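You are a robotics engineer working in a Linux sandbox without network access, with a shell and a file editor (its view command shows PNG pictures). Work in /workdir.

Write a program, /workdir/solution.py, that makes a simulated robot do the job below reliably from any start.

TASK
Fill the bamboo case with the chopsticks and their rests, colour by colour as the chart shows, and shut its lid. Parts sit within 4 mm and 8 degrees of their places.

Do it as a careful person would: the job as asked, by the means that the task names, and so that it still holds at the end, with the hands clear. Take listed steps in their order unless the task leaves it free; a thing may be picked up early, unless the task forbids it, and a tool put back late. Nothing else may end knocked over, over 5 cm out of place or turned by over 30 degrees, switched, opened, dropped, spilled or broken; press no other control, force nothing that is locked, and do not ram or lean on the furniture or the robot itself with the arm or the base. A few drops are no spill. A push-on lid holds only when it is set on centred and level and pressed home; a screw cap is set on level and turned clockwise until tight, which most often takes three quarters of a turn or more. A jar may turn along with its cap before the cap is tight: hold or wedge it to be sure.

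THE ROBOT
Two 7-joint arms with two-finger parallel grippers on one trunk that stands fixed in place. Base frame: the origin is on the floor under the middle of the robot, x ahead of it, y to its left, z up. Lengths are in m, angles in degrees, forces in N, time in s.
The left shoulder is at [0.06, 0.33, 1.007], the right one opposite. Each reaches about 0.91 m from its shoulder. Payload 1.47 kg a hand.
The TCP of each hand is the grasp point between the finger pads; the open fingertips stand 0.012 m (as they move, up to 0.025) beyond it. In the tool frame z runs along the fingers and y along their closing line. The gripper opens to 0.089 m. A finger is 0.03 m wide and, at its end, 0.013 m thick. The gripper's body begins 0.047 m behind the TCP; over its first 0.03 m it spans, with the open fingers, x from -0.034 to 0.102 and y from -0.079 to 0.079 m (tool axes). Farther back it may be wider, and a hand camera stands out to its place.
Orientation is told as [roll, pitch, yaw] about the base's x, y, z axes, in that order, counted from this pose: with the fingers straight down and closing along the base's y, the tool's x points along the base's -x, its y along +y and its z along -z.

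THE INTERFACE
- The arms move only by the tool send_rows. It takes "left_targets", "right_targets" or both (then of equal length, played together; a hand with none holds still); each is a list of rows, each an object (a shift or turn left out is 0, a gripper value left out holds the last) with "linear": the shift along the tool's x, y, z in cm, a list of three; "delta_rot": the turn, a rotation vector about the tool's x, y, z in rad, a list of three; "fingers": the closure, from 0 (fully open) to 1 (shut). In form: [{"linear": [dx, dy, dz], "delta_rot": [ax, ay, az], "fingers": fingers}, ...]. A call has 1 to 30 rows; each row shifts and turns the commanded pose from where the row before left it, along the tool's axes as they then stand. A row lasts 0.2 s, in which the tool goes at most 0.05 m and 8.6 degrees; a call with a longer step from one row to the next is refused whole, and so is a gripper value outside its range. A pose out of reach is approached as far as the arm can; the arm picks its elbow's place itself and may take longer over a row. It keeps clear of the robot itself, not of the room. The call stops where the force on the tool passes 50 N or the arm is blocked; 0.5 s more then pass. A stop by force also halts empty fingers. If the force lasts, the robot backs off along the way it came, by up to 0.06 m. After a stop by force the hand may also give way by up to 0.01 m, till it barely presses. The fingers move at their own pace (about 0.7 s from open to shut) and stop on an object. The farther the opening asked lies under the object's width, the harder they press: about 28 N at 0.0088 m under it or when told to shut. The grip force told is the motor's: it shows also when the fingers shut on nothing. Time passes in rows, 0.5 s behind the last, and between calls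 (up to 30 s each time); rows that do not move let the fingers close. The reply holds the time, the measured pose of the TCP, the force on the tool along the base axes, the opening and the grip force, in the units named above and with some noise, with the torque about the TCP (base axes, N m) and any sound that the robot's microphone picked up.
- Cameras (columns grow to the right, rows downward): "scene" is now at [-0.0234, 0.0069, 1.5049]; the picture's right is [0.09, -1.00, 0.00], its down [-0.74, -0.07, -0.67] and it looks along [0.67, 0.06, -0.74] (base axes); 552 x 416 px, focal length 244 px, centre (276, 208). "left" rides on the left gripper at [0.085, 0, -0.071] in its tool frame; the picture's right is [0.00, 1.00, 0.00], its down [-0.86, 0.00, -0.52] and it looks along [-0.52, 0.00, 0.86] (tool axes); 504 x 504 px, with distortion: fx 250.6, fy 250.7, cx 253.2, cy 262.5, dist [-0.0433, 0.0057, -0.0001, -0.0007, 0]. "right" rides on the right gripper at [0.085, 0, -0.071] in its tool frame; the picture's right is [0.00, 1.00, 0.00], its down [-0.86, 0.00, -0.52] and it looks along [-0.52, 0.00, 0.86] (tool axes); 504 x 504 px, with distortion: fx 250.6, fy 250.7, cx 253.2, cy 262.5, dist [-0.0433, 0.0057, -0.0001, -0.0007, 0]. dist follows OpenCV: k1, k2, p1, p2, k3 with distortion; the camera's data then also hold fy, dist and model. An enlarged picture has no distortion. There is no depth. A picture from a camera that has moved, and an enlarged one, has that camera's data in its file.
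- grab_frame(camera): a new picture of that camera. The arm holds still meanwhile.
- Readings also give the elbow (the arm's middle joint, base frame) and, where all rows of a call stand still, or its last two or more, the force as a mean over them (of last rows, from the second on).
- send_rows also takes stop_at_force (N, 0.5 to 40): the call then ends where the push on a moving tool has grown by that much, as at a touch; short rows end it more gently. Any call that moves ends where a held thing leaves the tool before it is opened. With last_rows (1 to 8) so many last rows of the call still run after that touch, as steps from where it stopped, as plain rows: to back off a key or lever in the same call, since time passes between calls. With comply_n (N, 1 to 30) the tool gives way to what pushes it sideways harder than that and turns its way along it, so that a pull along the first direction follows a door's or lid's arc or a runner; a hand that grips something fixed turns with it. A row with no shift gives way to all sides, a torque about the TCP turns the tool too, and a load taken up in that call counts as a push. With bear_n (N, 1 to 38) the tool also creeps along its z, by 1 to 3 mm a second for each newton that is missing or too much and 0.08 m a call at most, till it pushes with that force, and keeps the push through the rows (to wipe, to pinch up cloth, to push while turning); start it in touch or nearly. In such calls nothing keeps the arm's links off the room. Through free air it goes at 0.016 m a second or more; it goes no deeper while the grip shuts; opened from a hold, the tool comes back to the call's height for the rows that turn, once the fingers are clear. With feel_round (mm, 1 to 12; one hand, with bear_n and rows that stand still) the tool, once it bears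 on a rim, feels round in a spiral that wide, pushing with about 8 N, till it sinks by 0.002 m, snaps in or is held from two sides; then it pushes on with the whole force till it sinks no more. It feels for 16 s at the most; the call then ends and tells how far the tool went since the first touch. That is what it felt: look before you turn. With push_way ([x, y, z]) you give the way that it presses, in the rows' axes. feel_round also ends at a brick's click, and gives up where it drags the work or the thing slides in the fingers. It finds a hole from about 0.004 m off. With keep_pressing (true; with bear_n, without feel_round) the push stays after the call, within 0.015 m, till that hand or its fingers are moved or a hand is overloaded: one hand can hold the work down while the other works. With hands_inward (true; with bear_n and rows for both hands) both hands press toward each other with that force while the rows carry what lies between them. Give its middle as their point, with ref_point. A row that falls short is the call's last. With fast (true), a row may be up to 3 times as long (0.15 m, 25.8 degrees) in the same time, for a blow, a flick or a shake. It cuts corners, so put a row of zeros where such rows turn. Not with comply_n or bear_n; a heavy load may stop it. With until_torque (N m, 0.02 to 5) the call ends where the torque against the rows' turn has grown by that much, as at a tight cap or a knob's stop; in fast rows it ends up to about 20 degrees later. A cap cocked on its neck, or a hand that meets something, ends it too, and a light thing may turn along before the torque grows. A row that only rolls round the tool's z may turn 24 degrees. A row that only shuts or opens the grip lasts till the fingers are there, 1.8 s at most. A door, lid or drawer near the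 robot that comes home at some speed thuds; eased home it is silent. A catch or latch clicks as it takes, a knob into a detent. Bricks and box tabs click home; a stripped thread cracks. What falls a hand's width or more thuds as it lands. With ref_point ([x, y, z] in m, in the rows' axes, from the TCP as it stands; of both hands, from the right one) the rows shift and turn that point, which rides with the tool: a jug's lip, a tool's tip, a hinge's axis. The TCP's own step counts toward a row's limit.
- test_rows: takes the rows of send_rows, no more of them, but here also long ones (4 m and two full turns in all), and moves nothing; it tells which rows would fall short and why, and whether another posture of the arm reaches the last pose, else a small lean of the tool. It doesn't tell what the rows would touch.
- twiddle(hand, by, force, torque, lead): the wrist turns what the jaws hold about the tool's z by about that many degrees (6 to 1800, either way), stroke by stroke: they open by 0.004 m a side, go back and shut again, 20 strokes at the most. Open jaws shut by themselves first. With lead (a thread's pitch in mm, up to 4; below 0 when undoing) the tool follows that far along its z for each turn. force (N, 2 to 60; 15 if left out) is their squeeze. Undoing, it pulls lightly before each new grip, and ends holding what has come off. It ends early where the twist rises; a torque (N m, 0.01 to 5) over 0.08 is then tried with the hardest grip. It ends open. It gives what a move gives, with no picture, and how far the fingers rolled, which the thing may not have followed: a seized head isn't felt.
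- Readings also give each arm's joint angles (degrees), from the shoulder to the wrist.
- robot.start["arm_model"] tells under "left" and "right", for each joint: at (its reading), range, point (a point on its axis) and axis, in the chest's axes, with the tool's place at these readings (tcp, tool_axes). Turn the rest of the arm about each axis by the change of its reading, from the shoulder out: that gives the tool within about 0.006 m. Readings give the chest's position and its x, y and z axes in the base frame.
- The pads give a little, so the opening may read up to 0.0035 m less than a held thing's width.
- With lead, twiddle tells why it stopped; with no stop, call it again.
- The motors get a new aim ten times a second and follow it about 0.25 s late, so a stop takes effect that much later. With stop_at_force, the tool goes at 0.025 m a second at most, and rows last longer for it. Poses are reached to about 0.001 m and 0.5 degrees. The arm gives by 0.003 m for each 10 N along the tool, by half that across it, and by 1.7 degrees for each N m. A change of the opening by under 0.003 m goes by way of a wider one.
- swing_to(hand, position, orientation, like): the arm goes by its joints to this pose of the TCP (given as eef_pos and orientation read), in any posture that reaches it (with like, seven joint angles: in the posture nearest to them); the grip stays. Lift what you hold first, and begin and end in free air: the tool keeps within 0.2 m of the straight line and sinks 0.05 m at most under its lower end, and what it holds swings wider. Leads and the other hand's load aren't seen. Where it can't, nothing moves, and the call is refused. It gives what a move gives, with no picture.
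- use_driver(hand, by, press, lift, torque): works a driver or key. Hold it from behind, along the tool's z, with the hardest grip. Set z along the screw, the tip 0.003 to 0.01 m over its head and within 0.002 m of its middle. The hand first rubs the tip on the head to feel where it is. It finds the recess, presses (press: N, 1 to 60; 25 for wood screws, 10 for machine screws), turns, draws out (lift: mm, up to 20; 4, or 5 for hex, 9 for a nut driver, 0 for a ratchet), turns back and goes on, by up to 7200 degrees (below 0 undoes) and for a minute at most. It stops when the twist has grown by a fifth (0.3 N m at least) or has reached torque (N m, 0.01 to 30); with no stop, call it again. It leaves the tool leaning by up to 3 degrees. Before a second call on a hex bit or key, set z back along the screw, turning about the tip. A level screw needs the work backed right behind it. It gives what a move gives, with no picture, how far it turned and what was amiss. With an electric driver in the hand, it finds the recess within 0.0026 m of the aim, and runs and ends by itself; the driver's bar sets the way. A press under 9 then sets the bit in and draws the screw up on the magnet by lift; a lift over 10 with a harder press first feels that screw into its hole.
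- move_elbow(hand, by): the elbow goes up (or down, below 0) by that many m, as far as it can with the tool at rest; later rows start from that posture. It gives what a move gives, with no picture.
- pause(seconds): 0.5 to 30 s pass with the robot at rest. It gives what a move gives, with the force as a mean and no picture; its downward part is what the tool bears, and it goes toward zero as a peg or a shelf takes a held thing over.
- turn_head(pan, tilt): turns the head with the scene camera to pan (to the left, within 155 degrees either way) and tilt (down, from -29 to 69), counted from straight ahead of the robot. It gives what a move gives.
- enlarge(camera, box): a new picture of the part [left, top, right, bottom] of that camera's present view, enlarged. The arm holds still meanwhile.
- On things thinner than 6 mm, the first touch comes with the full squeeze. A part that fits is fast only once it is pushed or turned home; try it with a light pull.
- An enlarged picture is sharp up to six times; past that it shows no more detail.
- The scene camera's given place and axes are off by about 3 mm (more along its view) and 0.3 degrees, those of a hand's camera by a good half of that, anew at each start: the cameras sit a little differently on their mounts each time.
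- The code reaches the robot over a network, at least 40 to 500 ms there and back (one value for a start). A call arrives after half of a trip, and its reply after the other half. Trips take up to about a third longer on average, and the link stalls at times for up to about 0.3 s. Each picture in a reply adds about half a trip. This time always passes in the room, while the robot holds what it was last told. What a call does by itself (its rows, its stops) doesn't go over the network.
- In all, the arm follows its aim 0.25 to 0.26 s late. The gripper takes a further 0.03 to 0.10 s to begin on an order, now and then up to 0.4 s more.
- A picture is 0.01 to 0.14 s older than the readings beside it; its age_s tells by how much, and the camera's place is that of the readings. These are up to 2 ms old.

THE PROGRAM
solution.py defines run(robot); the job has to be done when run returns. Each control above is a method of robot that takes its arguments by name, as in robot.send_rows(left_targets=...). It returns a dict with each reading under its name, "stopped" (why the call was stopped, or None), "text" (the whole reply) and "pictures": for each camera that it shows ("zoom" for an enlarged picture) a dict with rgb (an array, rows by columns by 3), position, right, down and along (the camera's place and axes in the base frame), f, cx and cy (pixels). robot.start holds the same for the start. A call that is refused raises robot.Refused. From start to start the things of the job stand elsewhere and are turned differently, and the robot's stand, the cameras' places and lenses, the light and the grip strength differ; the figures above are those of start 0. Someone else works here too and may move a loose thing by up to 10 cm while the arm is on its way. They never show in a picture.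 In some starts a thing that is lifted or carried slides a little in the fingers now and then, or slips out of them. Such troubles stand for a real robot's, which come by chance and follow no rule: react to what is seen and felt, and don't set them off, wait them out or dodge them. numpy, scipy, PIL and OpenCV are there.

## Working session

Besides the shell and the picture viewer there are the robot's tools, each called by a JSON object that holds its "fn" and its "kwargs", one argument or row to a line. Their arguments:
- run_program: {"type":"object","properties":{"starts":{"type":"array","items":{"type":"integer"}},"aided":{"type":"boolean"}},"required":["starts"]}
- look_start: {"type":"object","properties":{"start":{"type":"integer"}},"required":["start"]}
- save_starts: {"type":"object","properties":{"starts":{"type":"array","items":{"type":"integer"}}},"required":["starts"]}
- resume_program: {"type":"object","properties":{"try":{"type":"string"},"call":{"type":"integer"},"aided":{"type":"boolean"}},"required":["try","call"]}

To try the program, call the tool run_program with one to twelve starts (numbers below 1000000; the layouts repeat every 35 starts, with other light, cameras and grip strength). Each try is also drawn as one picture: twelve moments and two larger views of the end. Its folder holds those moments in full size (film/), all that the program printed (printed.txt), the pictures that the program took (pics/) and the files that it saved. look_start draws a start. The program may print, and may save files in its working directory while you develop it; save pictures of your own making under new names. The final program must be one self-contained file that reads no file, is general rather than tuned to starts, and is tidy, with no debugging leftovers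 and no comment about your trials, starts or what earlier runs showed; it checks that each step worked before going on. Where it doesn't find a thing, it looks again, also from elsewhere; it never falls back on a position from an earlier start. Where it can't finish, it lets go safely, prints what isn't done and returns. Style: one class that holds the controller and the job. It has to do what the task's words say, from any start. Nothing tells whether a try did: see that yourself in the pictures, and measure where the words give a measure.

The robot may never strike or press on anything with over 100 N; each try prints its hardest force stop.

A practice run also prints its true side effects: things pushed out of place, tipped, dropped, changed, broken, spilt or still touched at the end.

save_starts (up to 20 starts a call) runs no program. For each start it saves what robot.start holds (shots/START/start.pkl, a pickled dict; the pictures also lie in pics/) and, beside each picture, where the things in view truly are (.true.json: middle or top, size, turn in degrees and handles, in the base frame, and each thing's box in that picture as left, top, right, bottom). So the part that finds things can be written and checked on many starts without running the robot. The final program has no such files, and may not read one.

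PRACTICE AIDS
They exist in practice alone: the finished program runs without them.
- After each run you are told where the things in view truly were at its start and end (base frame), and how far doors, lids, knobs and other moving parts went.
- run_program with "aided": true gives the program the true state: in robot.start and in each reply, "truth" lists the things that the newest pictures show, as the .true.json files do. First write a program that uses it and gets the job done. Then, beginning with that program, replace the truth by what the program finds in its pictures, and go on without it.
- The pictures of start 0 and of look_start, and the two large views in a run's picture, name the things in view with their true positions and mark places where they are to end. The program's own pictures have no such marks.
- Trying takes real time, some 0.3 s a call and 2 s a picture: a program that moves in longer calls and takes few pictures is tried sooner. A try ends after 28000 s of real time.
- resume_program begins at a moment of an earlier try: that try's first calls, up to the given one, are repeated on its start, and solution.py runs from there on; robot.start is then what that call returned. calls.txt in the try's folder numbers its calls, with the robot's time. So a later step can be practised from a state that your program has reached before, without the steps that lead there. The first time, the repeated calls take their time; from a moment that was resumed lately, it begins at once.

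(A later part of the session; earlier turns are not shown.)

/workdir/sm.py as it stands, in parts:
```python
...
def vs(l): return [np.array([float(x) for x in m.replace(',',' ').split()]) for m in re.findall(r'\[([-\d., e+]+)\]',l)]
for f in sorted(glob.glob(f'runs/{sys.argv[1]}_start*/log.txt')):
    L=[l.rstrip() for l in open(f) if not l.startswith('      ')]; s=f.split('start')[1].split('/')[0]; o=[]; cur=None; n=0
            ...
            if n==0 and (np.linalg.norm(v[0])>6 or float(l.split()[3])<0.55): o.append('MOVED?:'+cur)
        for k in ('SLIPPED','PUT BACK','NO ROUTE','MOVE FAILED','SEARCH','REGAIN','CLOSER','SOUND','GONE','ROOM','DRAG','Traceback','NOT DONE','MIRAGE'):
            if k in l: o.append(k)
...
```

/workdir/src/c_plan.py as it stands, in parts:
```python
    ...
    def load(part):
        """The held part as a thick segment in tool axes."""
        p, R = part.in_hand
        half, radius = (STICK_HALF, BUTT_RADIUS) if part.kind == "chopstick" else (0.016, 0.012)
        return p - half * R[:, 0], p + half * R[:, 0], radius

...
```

{"fn": "run_program", "kwargs": {
  "starts": [1050,1051,1055,1056,1058,1069,1076,1084,1052,1053,1061,1063],
  "aided": true
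}}

```text
start 1050: the program ran to its end; ended at 852 s after 538 calls; force stops 0; side effects: none; picture: runs/021_start1050/film.png
truly, at the start (base frame, m): bamboo case middle [0.703, 0.061, 0.753], turned -87.0 degrees; red chopstick rest middle [0.557, -0.047, 0.748], turned -106.0 degrees; red chopstick middle [0.75, 0.383, 0.758], turned 0.0 degrees; red chopstick middle [0.75, -0.185, 0.758], turned -180.0 degrees; yellow chopstick rest middle [0.555, 0.436, 0.748], turned -54.0 degrees; yellow chopstick middle [0.75, 0.327, 0.758], turned 0.0 degrees; yellow chopstick middle [0.75, -0.241, 0.758], turned -180.0 degrees; green chopstick rest middle [0.593, -0.236, 0.748], turned 13.0 degrees; green chopstick middle [0.75, 0.411, 0.758], turned 0.0 degrees; green chopstick middle [0.75, -0.213, 0.758], turned -180.0 degrees; blue chopstick rest middle [0.57, 0.343, 0.748], turned 65.0 degrees; blue chopstick middle [0.75, 0.299, 0.758], turned 0.0 degrees; blue chopstick middle [0.75, -0.157, 0.758], turned -180.0 degrees; black chopstick rest middle [0.538, -0.153, 0.748], turned 107.0 degrees; black chopstick middle [0.75, 0.355, 0.758], turned 0.0 degrees; black chopstick middle [0.75, -0.129, 0.758], turned -180.0 degrees
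truly, at the end (base frame, m): bamboo case middle [0.701, 0.06, 0.753], turned -87.0 degrees; red chopstick rest middle [0.771, 0.18, 0.753], turned 94.0 degrees; red chopstick middle [0.771, 0.029, 0.758], turned -87.0 degrees; red chopstick middle [0.786, 0.032, 0.758], turned -87.0 degrees; yellow chopstick rest middle [0.733, 0.178, 0.753], turned -87.0 degrees; yellow chopstick middle [0.733, 0.028, 0.758], turned -87.0 degrees; yellow chopstick middle [0.748, 0.029, 0.758], turned -87.0 degrees; green chopstick rest middle [0.694, 0.177, 0.753], turned 93.0 degrees; green chopstick middle [0.711, 0.026, 0.758], turned -87.0 degrees; green chopstick middle [0.695, 0.026, 0.758], turned -87.0 degrees; blue chopstick rest middle [0.657, 0.175, 0.753], turned 93.0 degrees; blue chopstick middle [0.657, 0.024, 0.758], turned -87.0 degrees; blue chopstick middle [0.673, 0.025, 0.758], turned -87.0 degrees; black chopstick rest middle [0.618, 0.174, 0.753], turned -87.0 degrees; black chopstick middle [0.634, 0.023, 0.758], turned -87.0 degrees; black chopstick middle [0.619, 0.023, 0.758], turned -87.0 degrees
Done: the case is packed and its lid is shut.

start 1051: the program ran to its end; ended at 1159 s after 627 calls; force stops 0; side effects: none; picture: runs/021_start1051/film.png
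truly, at the start (base frame, m): bamboo case middle [0.638, 0.108, 0.753], turned -97.0 degrees; red chopstick rest middle [0.498, -0.097, 0.748], turned -32.0 degrees; red chopstick middle [0.7, 0.383, 0.758], turned 0.0 degrees; red chopstick middle [0.7, -0.185, 0.758], turned 180.0 degrees; yellow chopstick rest middle [0.565, 0.453, 0.748], turned 9.0 degrees; yellow chopstick middle [0.7, 0.327, 0.758], turned 0.0 degrees; yellow chopstick middle [0.7, -0.241, 0.758], turned 180.0 degrees; green chopstick rest middle [0.535, -0.227, 0.748], turned 25.0 degrees; green chopstick middle [0.7, 0.411, 0.758], turned 0.0 degrees; green chopstick middle [0.7, -0.213, 0.758], turned 180.0 degrees; blue chopstick rest middle [0.504, 0.368, 0.748], turned -52.0 degrees; blue chopstick middle [0.7, 0.299, 0.758], turned 0.0 degrees; blue chopstick middle [0.7, -0.157, 0.758], turned 180.0 degrees; black chopstick rest middle [0.548, -0.133, 0.748], turned -88.0 degrees; black chopstick middle [0.7, 0.355, 0.758], turned 0.0 degrees; black chopstick middle [0.7, -0.129, 0.758], turned 180.0 degrees
truly, at the end (base frame, m): bamboo case middle [0.64, 0.107, 0.753], turned -96.0 degrees; red chopstick rest middle [0.729, 0.213, 0.753], turned -96.0 degrees; red chopstick middle [0.72, 0.065, 0.758], turned -96.0 degrees; red chopstick middle [0.705, 0.065, 0.758], turned -96.0 degrees; yellow chopstick rest middle [0.691, 0.22, 0.753], turned -97.0 degrees; yellow chopstick middle [0.667, 0.071, 0.758], turned -96.0 degrees; yellow chopstick middle [0.682, 0.068, 0.758], turned -97.0 degrees; green chopstick rest middle [0.654, 0.224, 0.753], turned -97.0 degrees; green chopstick middle [0.629, 0.075, 0.758], turned -96.0 degrees; green chopstick middle [0.645, 0.072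, 0.758], turned -96.0 degrees; blue chopstick rest middle [0.616, 0.227, 0.753], turned 83.0 degrees; blue chopstick middle [0.607, 0.076, 0.758], turned -96.0 degrees; blue chopstick middle [0.591, 0.079, 0.758], turned -96.0 degrees; black chopstick rest middle [0.579, 0.232, 0.753], turned 83.0 degrees; black chopstick middle [0.57, 0.082, 0.758], turned -96.0 degrees; black chopstick middle [0.553, 0.083, 0.758], turned -97.0 degrees
Done: the case is packed and its lid is shut.

start 1055: the program ran to its end; ended at 2594 s after 1217 calls; force stops 0; side effects: none; picture: runs/021_start1055/film.png
truly, at the start (base frame, m): bamboo case middle [0.66, 0.266, 0.753], turned -9.0 degrees; red chopstick rest middle [0.525, 0.097, 0.748], turned 129.0 degrees; red chopstick middle [0.7, 0.533, 0.758], turned 0.0 degrees; red chopstick middle [0.7, -0.035, 0.758], turned 180.0 degrees; yellow chopstick rest middle [0.536, 0.604, 0.748], turned -136.0 degrees; yellow chopstick middle [0.7, 0.477, 0.758], turned 0.0 degrees; yellow chopstick middle [0.7, -0.091, 0.758], turned 180.0 degrees; green chopstick rest middle [0.549, 0.013, 0.748], turned -126.0 degrees; green chopstick middle [0.7, 0.561, 0.758], turned 0.0 degrees; green chopstick middle [0.7, -0.063, 0.758], turned 180.0 degrees; blue chopstick rest middle [0.525, 0.447, 0.748], turned 26.0 degrees; blue chopstick middle [0.7, 0.449, 0.758], turned 0.0 degrees; blue chopstick middle [0.7, -0.007, 0.758], turned 180.0 degrees; black chopstick rest middle [0.501, 0.019, 0.748], turned -76.0 degrees; black chopstick middle [0.7, 0.505, 0.758], turned 0.0 degrees; black chopstick middle [0.7, 0.021, 0.758], turned 180.0 degrees
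truly, at the end (base frame, m): bamboo case middle [0.654, 0.23, 0.753], turned -9.0 degrees; red chopstick rest middle [0.551, 0.324, 0.753], turned 171.0 degrees; red chopstick middle [0.699, 0.292, 0.758], turned -9.0 degrees; red chopstick middle [0.701, 0.308, 0.758], turned -9.0 degrees; yellow chopstick rest middle [0.544, 0.285, 0.753], turned 171.0 degrees; yellow chopstick middle [0.695, 0.269, 0.758], turned -9.0 degrees; yellow chopstick middle [0.692, 0.255, 0.758], turned -9.0 degrees; green chopstick rest middle [0.539, 0.248, 0.753], turned -9.0 degrees; green chopstick middle [0.686, 0.216, 0.758], turned -9.0 degrees; green chopstick middle [0.688, 0.232, 0.758], turned -9.0 degrees; blue chopstick rest middle [0.532, 0.211, 0.753], turned 170.0 degrees; blue chopstick middle [0.68, 0.18, 0.758], turned -9.0 degrees; blue chopstick middle [0.682, 0.195, 0.758], turned -9.0 degrees; black chopstick rest middle [0.526, 0.174, 0.753], turned -10.0 degrees; black chopstick middle [0.677, 0.157, 0.758], turned -9.0 degrees; black chopstick middle [0.674, 0.142, 0.758], turned -9.0 degrees
truly, parts that move: case lid turns from 0 (shut) to 120 (open) degrees: 120 at the start, 120 to 120 on the way, 120 at the end
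Done: the case is packed and its lid is shut.

start 1056: the program ran to its end; ended at 761 s after 509 calls; force stops 0; side effects: none; picture: runs/021_start1056/film.png
truly, at the start (base frame, m): bamboo case middle [0.707, 0.041, 0.753], turned -91.0 degrees; red chopstick rest middle [0.556, -0.147, 0.748], turned -179.0 degrees; red chopstick middle [0.75, 0.333, 0.758], turned 0.0 degrees; red chopstick middle [0.75, -0.235, 0.758], turned -180.0 degrees; yellow chopstick rest middle [0.543, 0.381, 0.748], turned 124.0 degrees; yellow chopstick middle [0.75, 0.277, 0.758], turned 0.0 degrees; yellow chopstick middle [0.75, -0.291, 0.758], turned -180.0 degrees; green chopstick rest middle [0.544, -0.282, 0.748], turned 29.0 degrees; green chopstick middle [0.75, 0.361, 0.758], turned 0.0 degrees; green chopstick middle [0.75, -0.263, 0.758], turned -180.0 degrees; blue chopstick rest middle [0.528, 0.188, 0.748], turned -95.0 degrees; blue chopstick middle [0.75, 0.249, 0.758], turned 0.0 degrees; blue chopstick middle [0.75, -0.207, 0.758], turned -180.0 degrees; black chopstick rest middle [0.582, -0.215, 0.748], turned -16.0 degrees; black chopstick middle [0.75, 0.305, 0.758], turned 0.0 degrees; black chopstick middle [0.75, -0.179, 0.758], turned -180.0 degrees
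truly, at the end (base frame, m): bamboo case middle [0.707, 0.042, 0.753], turned -91.0 degrees; red chopstick rest middle [0.785, 0.157, 0.753], turned 90.0 degrees; red chopstick middle [0.79, 0.006, 0.758], turned -91.0 degrees; red chopstick middle [0.775, 0.008, 0.758], turned -91.0 degrees; yellow chopstick rest middle [0.747, 0.158, 0.753], turned 89.0 degrees; yellow chopstick middle [0.753, 0.007, 0.758], turned -91.0 degrees; yellow chopstick middle [0.737, 0.007, 0.758], turned -92.0 degrees; green chopstick rest middle [0.708, 0.158, 0.753], turned -91.0 degrees; green chopstick middle [0.715, 0.008, 0.758], turned -92.0 degrees; green chopstick middle [0.699, 0.009, 0.758], turned -91.0 degrees; blue chopstick rest middle [0.671, 0.161, 0.753], turned 89.0 degrees; blue chopstick middle [0.677, 0.008, 0.758], turned -91.0 degrees; blue chopstick middle [0.662, 0.009, 0.758], turned -91.0 degrees; black chopstick rest middle [0.634, 0.16, 0.753], turned -90.0 degrees; black chopstick middle [0.638, 0.009, 0.758], turned -91.0 degrees; black chopstick middle [0.622, 0.009, 0.758], turned -91.0 degrees
Done: the case is packed and its lid is shut.

start 1058: the program ran to its end; ended at 2078 s after 969 calls; force stops 0; side effects: none; picture: runs/021_start1058/film.png
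truly, at the start (base frame, m): bamboo case middle [0.72, 0.149, 0.753], turned -19.0 degrees; red chopstick rest middle [0.595, -0.116, 0.748], turned 127.0 degrees; red chopstick middle [0.75, 0.433, 0.758], turned 0.0 degrees; red chopstick middle [0.75, -0.135, 0.758], turned 180.0 degrees; yellow chopstick rest middle [0.596, 0.509, 0.748], turned -34.0 degrees; yellow chopstick middle [0.75, -0.191, 0.758], turned 180.0 degrees; green chopstick rest middle [0.601, -0.188, 0.748], turned 55.0 degrees; green chopstick middle [0.75, 0.461, 0.758], turned 0.0 degrees; green chopstick middle [0.75, -0.163, 0.758], turned 180.0 degrees; blue chopstick rest middle [0.569, 0.359, 0.748], turned -100.0 degrees; blue chopstick middle [0.75, 0.349, 0.758], turned 0.0 degrees; blue chopstick middle [0.75, -0.107, 0.758], turned 180.0 degrees; black chopstick rest middle [0.533, -0.167, 0.748], turned 162.0 degrees; black chopstick middle [0.75, 0.405, 0.758], turned 0.0 degrees; black chopstick middle [0.75, -0.079, 0.758], turned 180.0 degrees
truly, at the end (base frame, m): bamboo case middle [0.721, 0.15, 0.753], turned -19.0 degrees; red chopstick rest middle [0.635, 0.26, 0.753], turned 161.0 degrees; red chopstick middle [0.775, 0.203, 0.758], turned -19.0 degrees; red chopstick middle [0.779, 0.219, 0.758], turned -19.0 degrees; yellow chopstick rest middle [0.623, 0.224, 0.753], turned -19.0 degrees; yellow chopstick middle [0.763, 0.168, 0.758], turned -19.0 degrees; yellow chopstick middle [0.767, 0.183, 0.758], turned -19.0 degrees; green chopstick rest middle [0.61, 0.188, 0.753], turned 162.0 degrees; green chopstick middle [0.75, 0.132, 0.758], turned -19.0 degrees; green chopstick middle [0.754, 0.146, 0.758], turned -19.0 degrees; blue chopstick rest middle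 [0.599, 0.151, 0.753], turned 161.0 degrees; blue chopstick middle [0.739, 0.095, 0.758], turned -19.0 degrees; blue chopstick middle [0.743, 0.11, 0.758], turned -19.0 degrees; black chopstick rest middle [0.585, 0.116, 0.753], turned 161.0 degrees; black chopstick middle [0.731, 0.073, 0.758], turned -19.0 degrees; black chopstick middle [0.726, 0.059, 0.758], turned -19.0 degrees
Done: the case is packed and its lid is shut.

start 1069: the program ran to its end; ended at 967 s after 586 calls; force stops 0; side effects: none; picture: runs/021_start1069/film.png
truly, at the start (base frame, m): bamboo case middle [0.545, 0.247, 0.753], turned -171.0 degrees; red chopstick rest middle [0.397, 0.007, 0.748], turned -30.0 degrees; red chopstick middle [0.6, 0.533, 0.758], turned 0.0 degrees; red chopstick middle [0.6, -0.035, 0.758], turned 180.0 degrees; yellow chopstick rest middle [0.428, 0.598, 0.748], turned -91.0 degrees; yellow chopstick middle [0.6, 0.477, 0.758], turned 0.0 degrees; yellow chopstick middle [0.6, -0.091, 0.758], turned 180.0 degrees; green chopstick rest middle [0.415, -0.106, 0.748], turned -161.0 degrees; green chopstick middle [0.6, 0.561, 0.758], turned 0.0 degrees; green chopstick middle [0.6, -0.063, 0.758], turned 180.0 degrees; blue chopstick rest middle [0.424, 0.507, 0.748], turned -127.0 degrees; blue chopstick middle [0.6, 0.449, 0.758], turned 0.0 degrees; blue chopstick middle [0.6, -0.007, 0.758], turned 180.0 degrees; black chopstick rest middle [0.407, -0.04, 0.748], turned -12.0 degrees; black chopstick middle [0.6, 0.505, 0.758], turned 0.0 degrees; black chopstick middle [0.6, 0.021, 0.758], turned 180.0 degrees
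truly, at the end (base frame, m): bamboo case middle [0.545, 0.247, 0.753], turned -171.0 degrees; red chopstick rest middle [0.672, 0.191, 0.753], turned 10.0 degrees; red chopstick middle [0.524, 0.159, 0.758], turned -171.0 degrees; red chopstick middle [0.522, 0.174, 0.758], turned -171.0 degrees; yellow chopstick rest middle [0.666, 0.229, 0.753], turned 9.0 degrees; yellow chopstick middle [0.519, 0.197, 0.758], turned -171.0 degrees; yellow chopstick middle [0.516, 0.211, 0.758], turned -171.0 degrees; green chopstick rest middle [0.659, 0.267, 0.753], turned 9.0 degrees; green chopstick middle [0.512, 0.234, 0.758], turned -171.0 degrees; green chopstick middle [0.51, 0.25, 0.758], turned -171.0 degrees; blue chopstick rest middle [0.653, 0.304, 0.753], turned -170.0 degrees; blue chopstick middle [0.506, 0.272, 0.758], turned -171.0 degrees; blue chopstick middle [0.504, 0.286, 0.758], turned -171.0 degrees; black chopstick rest middle [0.647, 0.342, 0.753], turned -171.0 degrees; black chopstick middle [0.5, 0.309, 0.758], turned -170.0 degrees; black chopstick middle [0.498, 0.325, 0.758], turned -171.0 degrees
Done: the case is packed and its lid is shut.

start 1076: the program ran to its end; ended at 1177 s after 640 calls; force stops 0; side effects: none; picture: runs/021_start1076/film.png
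truly, at the start (base frame, m): bamboo case middle [0.67, 0.05, 0.753], turned -13.0 degrees; red chopstick rest middle [0.514, -0.139, 0.748], turned 126.0 degrees; red chopstick middle [0.7, 0.383, 0.758], turned 0.0 degrees; red chopstick middle [0.7, -0.185, 0.758], turned 180.0 degrees; yellow chopstick rest middle [0.54, 0.409, 0.748], turned 159.0 degrees; yellow chopstick middle [0.7, 0.327, 0.758], turned 0.0 degrees; yellow chopstick middle [0.7, -0.241, 0.758], turned 180.0 degrees; green chopstick rest middle [0.459, -0.158, 0.748], turned -103.0 degrees; green chopstick middle [0.7, 0.411, 0.758], turned 0.0 degrees; green chopstick middle [0.7, -0.213, 0.758], turned 180.0 degrees; blue chopstick rest middle [0.537, 0.234, 0.748], turned -126.0 degrees; blue chopstick middle [0.7, 0.299, 0.758], turned 0.0 degrees; blue chopstick middle [0.7, -0.157, 0.758], turned 180.0 degrees; black chopstick rest middle [0.504, -0.228, 0.748], turned 12.0 degrees; black chopstick middle [0.7, 0.355, 0.758], turned 0.0 degrees; black chopstick middle [0.7, -0.129, 0.758], turned 180.0 degrees
truly, at the end (base frame, m): bamboo case middle [0.671, 0.05, 0.753], turned -13.0 degrees; red chopstick rest middle [0.574, 0.152, 0.753], turned 167.0 degrees; red chopstick middle [0.718, 0.108, 0.758], turned -14.0 degrees; red chopstick middle [0.721, 0.124, 0.758], turned -13.0 degrees; yellow chopstick rest middle [0.564, 0.114, 0.753], turned 167.0 degrees; yellow chopstick middle [0.71, 0.072, 0.758], turned -13.0 degrees; yellow chopstick middle [0.712, 0.088, 0.758], turned -13.0 degrees; green chopstick rest middle [0.555, 0.076, 0.753], turned -13.0 degrees; green chopstick middle [0.702, 0.035, 0.758], turned -13.0 degrees; green chopstick middle [0.703, 0.051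, 0.758], turned -13.0 degrees; blue chopstick rest middle [0.549, 0.04, 0.753], turned 166.0 degrees; blue chopstick middle [0.697, 0.013, 0.758], turned -13.0 degrees; blue chopstick middle [0.691, -0.001, 0.758], turned -13.0 degrees; black chopstick rest middle [0.54, 0.002, 0.753], turned -13.0 degrees; black chopstick middle [0.688, -0.025, 0.758], turned -13.0 degrees; black chopstick middle [0.682, -0.04, 0.758], turned -13.0 degrees
Done: the case is packed and its lid is shut.

start 1084: the program ran to its end; ended at 2743 s after 1504 calls; force stops 0; side effects: none; picture: runs/021_start1084/film.png
truly, at the start (base frame, m): bamboo case middle [0.683, 0.223, 0.753], turned -6.0 degrees; red chopstick rest middle [0.538, 0.047, 0.748], turned 155.0 degrees; red chopstick middle [0.7, 0.483, 0.758], turned 0.0 degrees; red chopstick middle [0.7, -0.085, 0.758], turned 180.0 degrees; yellow chopstick rest middle [0.519, 0.47, 0.748], turned -12.0 degrees; yellow chopstick middle [0.7, 0.427, 0.758], turned 0.0 degrees; yellow chopstick middle [0.7, -0.141, 0.758], turned 180.0 degrees; green chopstick rest middle [0.549, -0.101, 0.748], turned 170.0 degrees; green chopstick middle [0.7, 0.511, 0.758], turned 0.0 degrees; green chopstick middle [0.7, -0.113, 0.758], turned 180.0 degrees; blue chopstick rest middle [0.499, 0.403, 0.748], turned 113.0 degrees; blue chopstick middle [0.7, 0.399, 0.758], turned 0.0 degrees; blue chopstick middle [0.7, -0.057, 0.758], turned 180.0 degrees; black chopstick rest middle [0.48, -0.121, 0.748], turned -10.0 degrees; black chopstick middle [0.7, 0.455, 0.758], turned 0.0 degrees; black chopstick middle [0.7, -0.029, 0.758], turned 180.0 degrees
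truly, at the end (base frame, m): bamboo case middle [0.684, 0.224, 0.753], turned -5.0 degrees; red chopstick rest middle [0.573, 0.31, 0.753], turned 174.0 degrees; red chopstick middle [0.724, 0.289, 0.758], turned -5.0 degrees; red chopstick middle [0.724, 0.304, 0.758], turned -5.0 degrees; yellow chopstick rest middle [0.57, 0.272, 0.753], turned 175.0 degrees; yellow chopstick middle [0.72, 0.251, 0.758], turned -5.0 degrees; yellow chopstick middle [0.721, 0.266, 0.758], turned -6.0 degrees; green chopstick rest middle [0.567, 0.233, 0.753], turned 175.0 degrees; green chopstick middle [0.717, 0.213, 0.758], turned -5.0 degrees; green chopstick middle [0.719, 0.228, 0.758], turned -5.0 degrees; blue chopstick rest middle [0.563, 0.196, 0.753], turned -5.0 degrees; blue chopstick middle [0.714, 0.175, 0.758], turned -5.0 degrees; blue chopstick middle [0.713, 0.19, 0.758], turned -5.0 degrees; black chopstick rest middle [0.559, 0.159, 0.753], turned -5.0 degrees; black chopstick middle [0.711, 0.152, 0.758], turned -5.0 degrees; black chopstick middle [0.708, 0.138, 0.758], turned -5.0 degrees
Done: the case is packed and its lid is shut.

start 1052: the program ran to its end; ended at 849 s after 599 calls; force stops 0; side effects: none; picture: runs/021_start1052/film.png
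truly, at the start (base frame, m): bamboo case middle [0.651, 0.053, 0.753], turned -100.0 degrees; red chopstick rest middle [0.482, -0.158, 0.748], turned -19.0 degrees; red chopstick middle [0.7, 0.333, 0.758], turned 0.0 degrees; red chopstick middle [0.7, -0.235, 0.758], turned 180.0 degrees; yellow chopstick rest middle [0.5, 0.355, 0.748], turned 156.0 degrees; yellow chopstick middle [0.7, 0.277, 0.758], turned 0.0 degrees; yellow chopstick middle [0.7, -0.291, 0.758], turned 180.0 degrees; green chopstick rest middle [0.491, -0.303, 0.748], turned -175.0 degrees; green chopstick middle [0.7, 0.361, 0.758], turned 0.0 degrees; green chopstick middle [0.7, -0.263, 0.758], turned 180.0 degrees; blue chopstick rest middle [0.509, 0.273, 0.748], turned 65.0 degrees; blue chopstick middle [0.7, 0.249, 0.758], turned 0.0 degrees; blue chopstick middle [0.7, -0.207, 0.758], turned 180.0 degrees; black chopstick rest middle [0.498, -0.253, 0.748], turned 7.0 degrees; black chopstick middle [0.7, 0.305, 0.758], turned 0.0 degrees; black chopstick middle [0.7, -0.179, 0.758], turned 180.0 degrees
truly, at the end (base frame, m): bamboo case middle [0.654, 0.055, 0.753], turned -99.0 degrees; red chopstick rest middle [0.748, 0.157, 0.753], turned 81.0 degrees; red chopstick middle [0.731, 0.008, 0.758], turned -99.0 degrees; red chopstick middle [0.715, 0.011, 0.758], turned -99.0 degrees; yellow chopstick rest middle [0.711, 0.165, 0.753], turned 81.0 degrees; yellow chopstick middle [0.679, 0.016, 0.758], turned -99.0 degrees; yellow chopstick middle [0.695, 0.013, 0.758], turned -99.0 degrees; green chopstick rest middle [0.673, 0.171, 0.753], turned 79.0 degrees; green chopstick middle [0.642, 0.025, 0.758], turned -99.0 degrees; green chopstick middle [0.658, 0.02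, 0.758], turned -99.0 degrees; blue chopstick rest middle [0.636, 0.177, 0.753], turned -99.0 degrees; blue chopstick middle [0.62, 0.028, 0.758], turned -99.0 degrees; blue chopstick middle [0.603, 0.029, 0.758], turned -99.0 degrees; black chopstick rest middle [0.6, 0.183, 0.753], turned -99.0 degrees; black chopstick middle [0.581, 0.033, 0.758], turned -99.0 degrees; black chopstick middle [0.566, 0.035, 0.758], turned -99.0 degrees
Done: the case is packed and its lid is shut.

start 1053: the program ran to its end; ended at 1792 s after 985 calls; force stops 0; side effects: none; picture: runs/021_start1053/film.png
truly, at the start (base frame, m): bamboo case middle [0.595, 0.133, 0.753], turned -90.0 degrees; red chopstick rest middle [0.504, -0.101, 0.748], turned -62.0 degrees; red chopstick middle [0.7, 0.433, 0.758], turned 0.0 degrees; red chopstick middle [0.7, -0.135, 0.758], turned 180.0 degrees; yellow chopstick rest middle [0.529, 0.499, 0.748], turned -113.0 degrees; yellow chopstick middle [0.7, 0.377, 0.758], turned 0.0 degrees; yellow chopstick middle [0.7, -0.191, 0.758], turned 180.0 degrees; green chopstick rest middle [0.494, -0.173, 0.748], turned 37.0 degrees; green chopstick middle [0.7, 0.461, 0.758], turned 0.0 degrees; green chopstick middle [0.7, -0.163, 0.758], turned 180.0 degrees; blue chopstick rest middle [0.49, 0.345, 0.748], turned 36.0 degrees; blue chopstick middle [0.7, 0.349, 0.758], turned 0.0 degrees; blue chopstick middle [0.7, -0.107, 0.758], turned 180.0 degrees; black chopstick rest middle [0.558, -0.129, 0.748], turned -81.0 degrees; black chopstick middle [0.7, 0.405, 0.758], turned 0.0 degrees; black chopstick middle [0.7, -0.079, 0.758], turned 180.0 degrees
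truly, at the end (base frame, m): bamboo case middle [0.596, 0.132, 0.753], turned -90.0 degrees; red chopstick rest middle [0.672, 0.25, 0.753], turned 91.0 degrees; red chopstick middle [0.681, 0.099, 0.758], turned -89.0 degrees; red chopstick middle [0.665, 0.099, 0.758], turned -89.0 degrees; yellow chopstick rest middle [0.632, 0.249, 0.753], turned -89.0 degrees; yellow chopstick middle [0.626, 0.099, 0.758], turned -90.0 degrees; yellow chopstick middle [0.643, 0.098, 0.758], turned -89.0 degrees; green chopstick rest middle [0.595, 0.25, 0.753], turned -89.0 degrees; green chopstick middle [0.589, 0.1, 0.758], turned -89.0 degrees; green chopstick middle [0.603, 0.098, 0.758], turned -90.0 degrees; blue chopstick rest middle [0.558, 0.248, 0.753], turned 91.0 degrees; blue chopstick middle [0.55, 0.098, 0.758], turned -89.0 degrees; blue chopstick middle [0.566, 0.098, 0.758], turned -89.0 degrees; black chopstick rest middle [0.519, 0.25, 0.753], turned 90.0 degrees; black chopstick middle [0.527, 0.099, 0.758], turned -90.0 degrees; black chopstick middle [0.512, 0.097, 0.758], turned -89.0 degrees
Done: the case is packed and its lid is shut.

start 1061: the program ran to its end; ended at 788 s after 520 calls; force stops 0; side effects: none; picture: runs/021_start1061/film.png
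truly, at the start (base frame, m): bamboo case middle [0.585, 0.037, 0.753], turned -75.0 degrees; red chopstick rest middle [0.489, -0.17, 0.748], turned 25.0 degrees; red chopstick middle [0.65, 0.333, 0.758], turned 0.0 degrees; red chopstick middle [0.65, -0.235, 0.758], turned 180.0 degrees; yellow chopstick rest middle [0.451, 0.404, 0.748], turned 35.0 degrees; yellow chopstick middle [0.65, 0.277, 0.758], turned 0.0 degrees; yellow chopstick middle [0.65, -0.291, 0.758], turned 180.0 degrees; green chopstick rest middle [0.478, -0.319, 0.748], turned -9.0 degrees; green chopstick middle [0.65, 0.361, 0.758], turned 0.0 degrees; green chopstick middle [0.65, -0.263, 0.758], turned 180.0 degrees; blue chopstick rest middle [0.466, 0.292, 0.748], turned -167.0 degrees; blue chopstick middle [0.65, 0.249, 0.758], turned 0.0 degrees; blue chopstick middle [0.65, -0.207, 0.758], turned 180.0 degrees; black chopstick rest middle [0.462, -0.241, 0.748], turned -98.0 degrees; black chopstick middle [0.65, 0.305, 0.758], turned 0.0 degrees; black chopstick middle [0.65, -0.179, 0.758], turned 180.0 degrees
truly, at the end (base frame, m): bamboo case middle [0.586, 0.037, 0.753], turned -75.0 degrees; red chopstick rest middle [0.63, 0.168, 0.753], turned 105.0 degrees; red chopstick middle [0.661, 0.022, 0.758], turned -75.0 degrees; red chopstick middle [0.676, 0.025, 0.758], turned -75.0 degrees; yellow chopstick rest middle [0.594, 0.158, 0.753], turned -75.0 degrees; yellow chopstick middle [0.64, 0.017, 0.758], turned -75.0 degrees; yellow chopstick middle [0.625, 0.012, 0.758], turned -75.0 degrees; green chopstick rest middle [0.558, 0.149, 0.753], turned 105.0 degrees; green chopstick middle [0.588, 0.002, 0.758], turned -75.0 degrees; green chopstick middle [0.604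, 0.006, 0.758], turned -75.0 degrees; blue chopstick rest middle [0.521, 0.14, 0.753], turned -75.0 degrees; blue chopstick middle [0.567, -0.003, 0.758], turned -75.0 degrees; blue chopstick middle [0.552, -0.008, 0.758], turned -75.0 degrees; black chopstick rest middle [0.484, 0.131, 0.753], turned -75.0 degrees; black chopstick middle [0.529, -0.013, 0.758], turned -75.0 degrees; black chopstick middle [0.514, -0.018, 0.758], turned -75.0 degrees
Done: the case is packed and its lid is shut.

start 1063: the program ran to its end; ended at 886 s after 536 calls; force stops 0; side effects: none; picture: runs/021_start1063/film.png
truly, at the start (base frame, m): bamboo case middle [0.59, 0.062, 0.753], turned -86.0 degrees; red chopstick rest middle [0.436, -0.176, 0.748], turned 88.0 degrees; red chopstick middle [0.65, 0.333, 0.758], turned 0.0 degrees; red chopstick middle [0.65, -0.235, 0.758], turned 180.0 degrees; yellow chopstick rest middle [0.498, 0.318, 0.748], turned -116.0 degrees; yellow chopstick middle [0.65, 0.277, 0.758], turned 0.0 degrees; yellow chopstick middle [0.65, -0.291, 0.758], turned 180.0 degrees; green chopstick rest middle [0.474, -0.314, 0.748], turned 131.0 degrees; green chopstick middle [0.65, 0.361, 0.758], turned 0.0 degrees; green chopstick middle [0.65, -0.263, 0.758], turned 180.0 degrees; blue chopstick rest middle [0.425, 0.255, 0.748], turned -154.0 degrees; blue chopstick middle [0.65, 0.249, 0.758], turned 0.0 degrees; blue chopstick middle [0.65, -0.207, 0.758], turned 180.0 degrees; black chopstick rest middle [0.487, -0.208, 0.748], turned 137.0 degrees; black chopstick middle [0.65, 0.305, 0.758], turned 0.0 degrees; black chopstick middle [0.65, -0.179, 0.758], turned 180.0 degrees
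truly, at the end (base frame, m): bamboo case middle [0.591, 0.061, 0.753], turned -86.0 degrees; red chopstick rest middle [0.659, 0.183, 0.753], turned 94.0 degrees; red chopstick middle [0.676, 0.032, 0.758], turned -86.0 degrees; red chopstick middle [0.661, 0.031, 0.758], turned -86.0 degrees; yellow chopstick rest middle [0.621, 0.179, 0.753], turned 94.0 degrees; yellow chopstick middle [0.624, 0.028, 0.758], turned -86.0 degrees; yellow chopstick middle [0.639, 0.029, 0.758], turned -86.0 degrees; green chopstick rest middle [0.583, 0.178, 0.753], turned 94.0 degrees; green chopstick middle [0.601, 0.027, 0.758], turned -86.0 degrees; green chopstick middle [0.586, 0.027, 0.758], turned -86.0 degrees; blue chopstick rest middle [0.545, 0.174, 0.753], turned 94.0 degrees; blue chopstick middle [0.564, 0.024, 0.758], turned -86.0 degrees; blue chopstick middle [0.548, 0.024, 0.758], turned -86.0 degrees; black chopstick rest middle [0.508, 0.172, 0.753], turned -86.0 degrees; black chopstick middle [0.509, 0.02, 0.758], turned -86.0 degrees; black chopstick middle [0.526, 0.022, 0.758], turned -86.0 degrees
Done: the case is packed and its lid is shut.
```

```bash
cd /workdir; sed -i "s/'MIRAGE')/'MIRAGE','OUT OF REACH','TROUBLE')/" sm.py; python sm.py 021 | cut -c1-520; for s in 1050 1051 1055 1056 1058 1069 1076 1084 1052 1053 1061 1063; do echo $s $(grep -E 'shut\?' runs/021_start$s/log.txt | tail -1); done; ls runs/021_start1050
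```

```text
1050 END 1355 again:greenr/stop SOUND
1051 END 1969 CLOSER*2 MIRAGE CLOSER SEARCH REGAIN HIGH:yellowc0.046 again:yellowc again:greenr SOUND
1052 END 1472 feel:greenr0.000 REGAIN feel:blackr-0.076 HIGH:blackr-0.076 again:blackr feel:blackr-0.076
1053 END 2674 CLOSER*4 again:yellowc MOVED?:yellowc0.030 again:yellowc MOVED?:yellowc0.030 again:yellowc*3 MOVED?:yellowc0.030 again:yellowc*6 MOVED?:yellowc0.030 MOVE FAILED again:bluec MOVED?:blackc-0.084 again:blackc again:yellowc HIGH:yellowc0.030 again:yellowc HIGH:yellowc0.030 again:yellowc*2 HIGH:yellowc0.030 again:yellowc
1055 END 4062 CLOSER MIRAGE SEARCH REGAIN CLOSER MIRAGE CLOSER MIRAGE CLOSER MIRAGE SEARCH REGAIN CLOSER MIRAGE SEARCH REGAIN CLOSER MIRAGE CLOSER MIRAGE CLOSER MIRAGE SEARCH REGAIN CLOSER MIRAGE CLOSER MIRAGE CLOSER MIRAGE SEARCH REGAIN CLOSER MIRAGE SEARCH REGAIN CLOSER MIRAGE SEARCH REGAIN CLOSER MIRAGE SEARCH REGAIN CLOSER MIRAGE SEARCH REGAIN CLOSER MIRAGE CLOSER MIRAGE CLOSER MIRAGE SEARCH REGAIN CLOSER MIRAGE CLOSER MIRAGE CLOSER MIRAGE SEARCH REGAIN CLOSER MIRAGE CLOSER ROOM feel:bluec-0.030 REGAIN ag
1056 END 1381 
1058 END 3213 CLOSER again:redc/stop again:yellowc/stop HIGH:yellowc0.030 again:yellowc again:greenc/stop feel:greenr0.000 again:bluec/stop CLOSER MIRAGE SEARCH REGAIN CLOSER MIRAGE CLOSER MIRAGE CLOSER MIRAGE SEARCH REGAIN CLOSER MIRAGE CLOSER MIRAGE CLOSER MIRAGE CLOSER MIRAGE again:bluer/stop again:blackc/stop feel:blackr-0.076 SEARCH REGAIN CLOSER MIRAGE CLOSER MIRAGE SOUND
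1061 END 1361 SOUND
1063 END 1484 MOVE FAILED SLIPPED SEARCH again:yellowc SOUND
1069 END 1709 CLOSER again:redr/stop*2 again:yellowr MOVED?:yellowr0.038 again:yellowr feel:blackr-0.076 NO ROUTE SOUND
1076 END 2065 CLOSER*3 MIRAGE CLOSER SEARCH again:redr again:redr/stop again:greenc again:bluer/stop MOVED?:bluer-0.038 SEARCH again:bluer SEARCH CLOSER SOUND
1084 END 4153 OUT OF REACH*2 again:redc OUT OF REACH*2 again:redc OUT OF REACH*2 again:redc OUT OF REACH*2 again:redc OUT OF REACH*2 again:redc OUT OF REACH*2 again:redc OUT OF REACH*2 again:redc OUT OF REACH*2 again:redc OUT OF REACH*2 again:redc feel:yellowr0.038 again:greenc/stop feel:greenr0.000 CLOSER MIRAGE SEARCH REGAIN CLOSER MIRAGE SEARCH REGAIN CLOSER MIRAGE SEARCH REGAIN CLOSER MIRAGE SEARCH REGAIN CLOSER MIRAGE CLOSER MIRAGE CLOSER MIRAGE SEARCH REGAIN CLOSER MIRAGE CLOSER MIRAGE CLOSER MIRAGE SEA
1050 shut? 1.00 [ 0.3 106.8 27.6] [0.2 0. 0.1]
1051 shut? 0.89 [ -0.8 107.2 27.6] [ 0.3 0. -0.1]
1055 shut? 0.90 [ 1.1 107.4 27.6] [ 0.1 -0. 0. ]
1056 shut? 0.93 [ -0.8 106.9 27.6] [-0.8 -0. -0.2]
1058 shut? 0.92 [ 1.6 107.2 27.6] [0.7 0. 0.3]
1069 shut? 0.96 [ 0.7 106.6 27.6] [-0.9 0. -0.1]
1076 shut? 0.87 [ 0.9 106.9 27.6] [0.3 0. 0.2]
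1084 shut? 0.76 [ 0.4 106.9 27.6] [-0. -0. 0.]
1052 shut? 0.90 [ -0.7 107.6 27.6] [ 0.3 0. -0. ]
1053 shut? 0.99 [ -0. 107.4 27.6] [0.2 0. 0.2]
1061 shut? 0.94 [ 0.3 107.5 27.6] [ 0.3 -0. -0. ]
1063 shut? 0.99 [ 0.3 107.2 27.6] [0.3 0. 0.1]
calls.txt
dump.pkl
film
film.png
log.txt
pics
printed.txt
solution.py
```

View /workdir/runs/021_start1055/film.png

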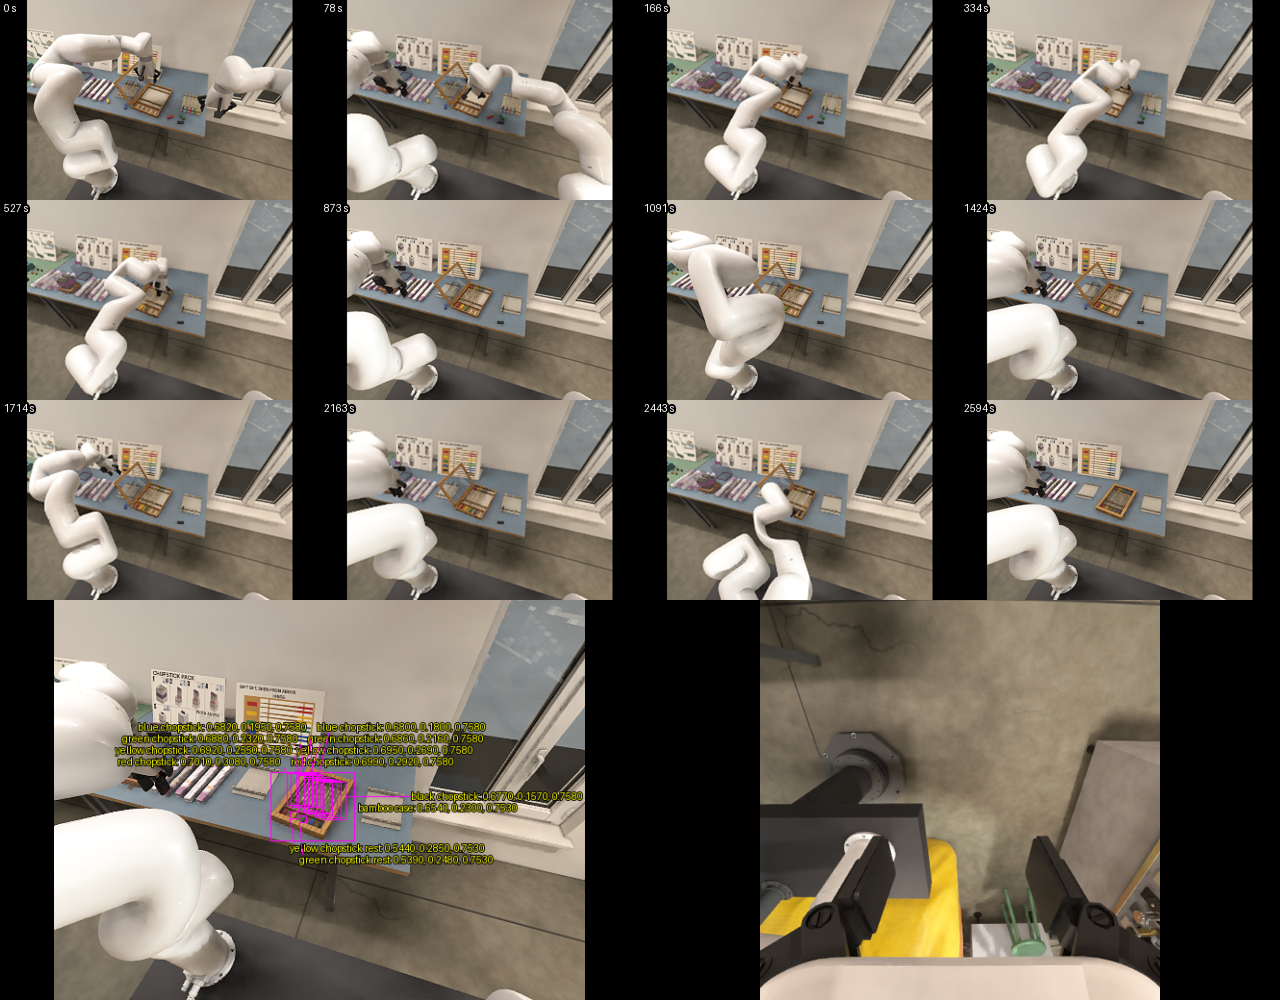

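```bash
cd /workdir; ls runs/021_start1055/film; tail -5 runs/021_start1055/printed.txt | cut -c1-600; ls runs/021_start1055/pics | tail -22; python - <<'E'
import pickle
for s in (1055,1050):
    f=open(f'/workdir/runs/021_start{s}/dump.pkl','rb'); o=[]
    while True:
        try: d=pickle.load(f)
        except EOFError: break
        for t in d['things']:
            if 'lid' in t['name']: o.append((d['n'],t))
    print(s,len(o),o[:1],o[-1:])
E
```

```text
00_0s.png
01_78s.png
02_166s.png
03_334s.png
04_527s.png
05_873s.png
06_1091s.png
07_1424s.png
08_1714s.png
09_2163s.png
10_2443s.png
11_2594s.png
Done: the case is packed and its lid is shut.
956_left.json
956_left.png
959_left.json
959_left.png
972_scene.json
972_scene.png
973_zoom.json
973_zoom.png
974_zoom.json
974_zoom.png
975_zoom.json
975_zoom.png
976_zoom.json
976_zoom.png
980_left.json
980_left.png
983_left.json
983_left.png
990_left.json
990_left.png
993_left.json
993_left.png
1055 17 [(125, {'name': 'case lid', 'centre': [0.686, 0.428, 0.858], 'handles': [[0.694, 0.477, 0.943]], 'moves': 'turns', 'axis': [-0.99, 0.16, 0.0], 'pivot': [0.677, 0.372, 0.767], 'now': 120.0, 'shut_open': [0.0, 120.0]})] [(241, {'name': 'case lid', 'centre': [0.68, 0.392, 0.858], 'handles': [[0.688, 0.441, 0.943]], 'moves': 'turns', 'axis': [-0.99, 0.16, 0.0], 'pivot': [0.671, 0.336, 0.767], 'now': 120.0, 'shut_open': [0.0, 120.0]})]
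1050 0 [] []
```

```bash
cd /workdir; cat > ends.py <<'E'
import sys,glob,cv2,numpy as np
o=[]
for d in sorted(glob.glob(f'runs/{sys.argv[1]}_start*')):
    im=cv2.imread(sorted(glob.glob(d+'/film/*.png'))[-1]); h,w=im.shape[:2]
    im=cv2.resize(im[int(h*.2):int(h*.7),int(w*.25):int(w*.8)],(400,272),interpolation=cv2.INTER_CUBIC); cv2.putText(im,d.split('start')[1],(4,16),0,0.6,(0,255,255),2); o.append(im)
while len(o)%4: o.append(o[0]*0)
cv2.imwrite('m.png',np.vstack([np.hstack(o[i:i+4]) for i in range(0,len(o),4)]))
E
python ends.py 021
```

```text
(no output)
```

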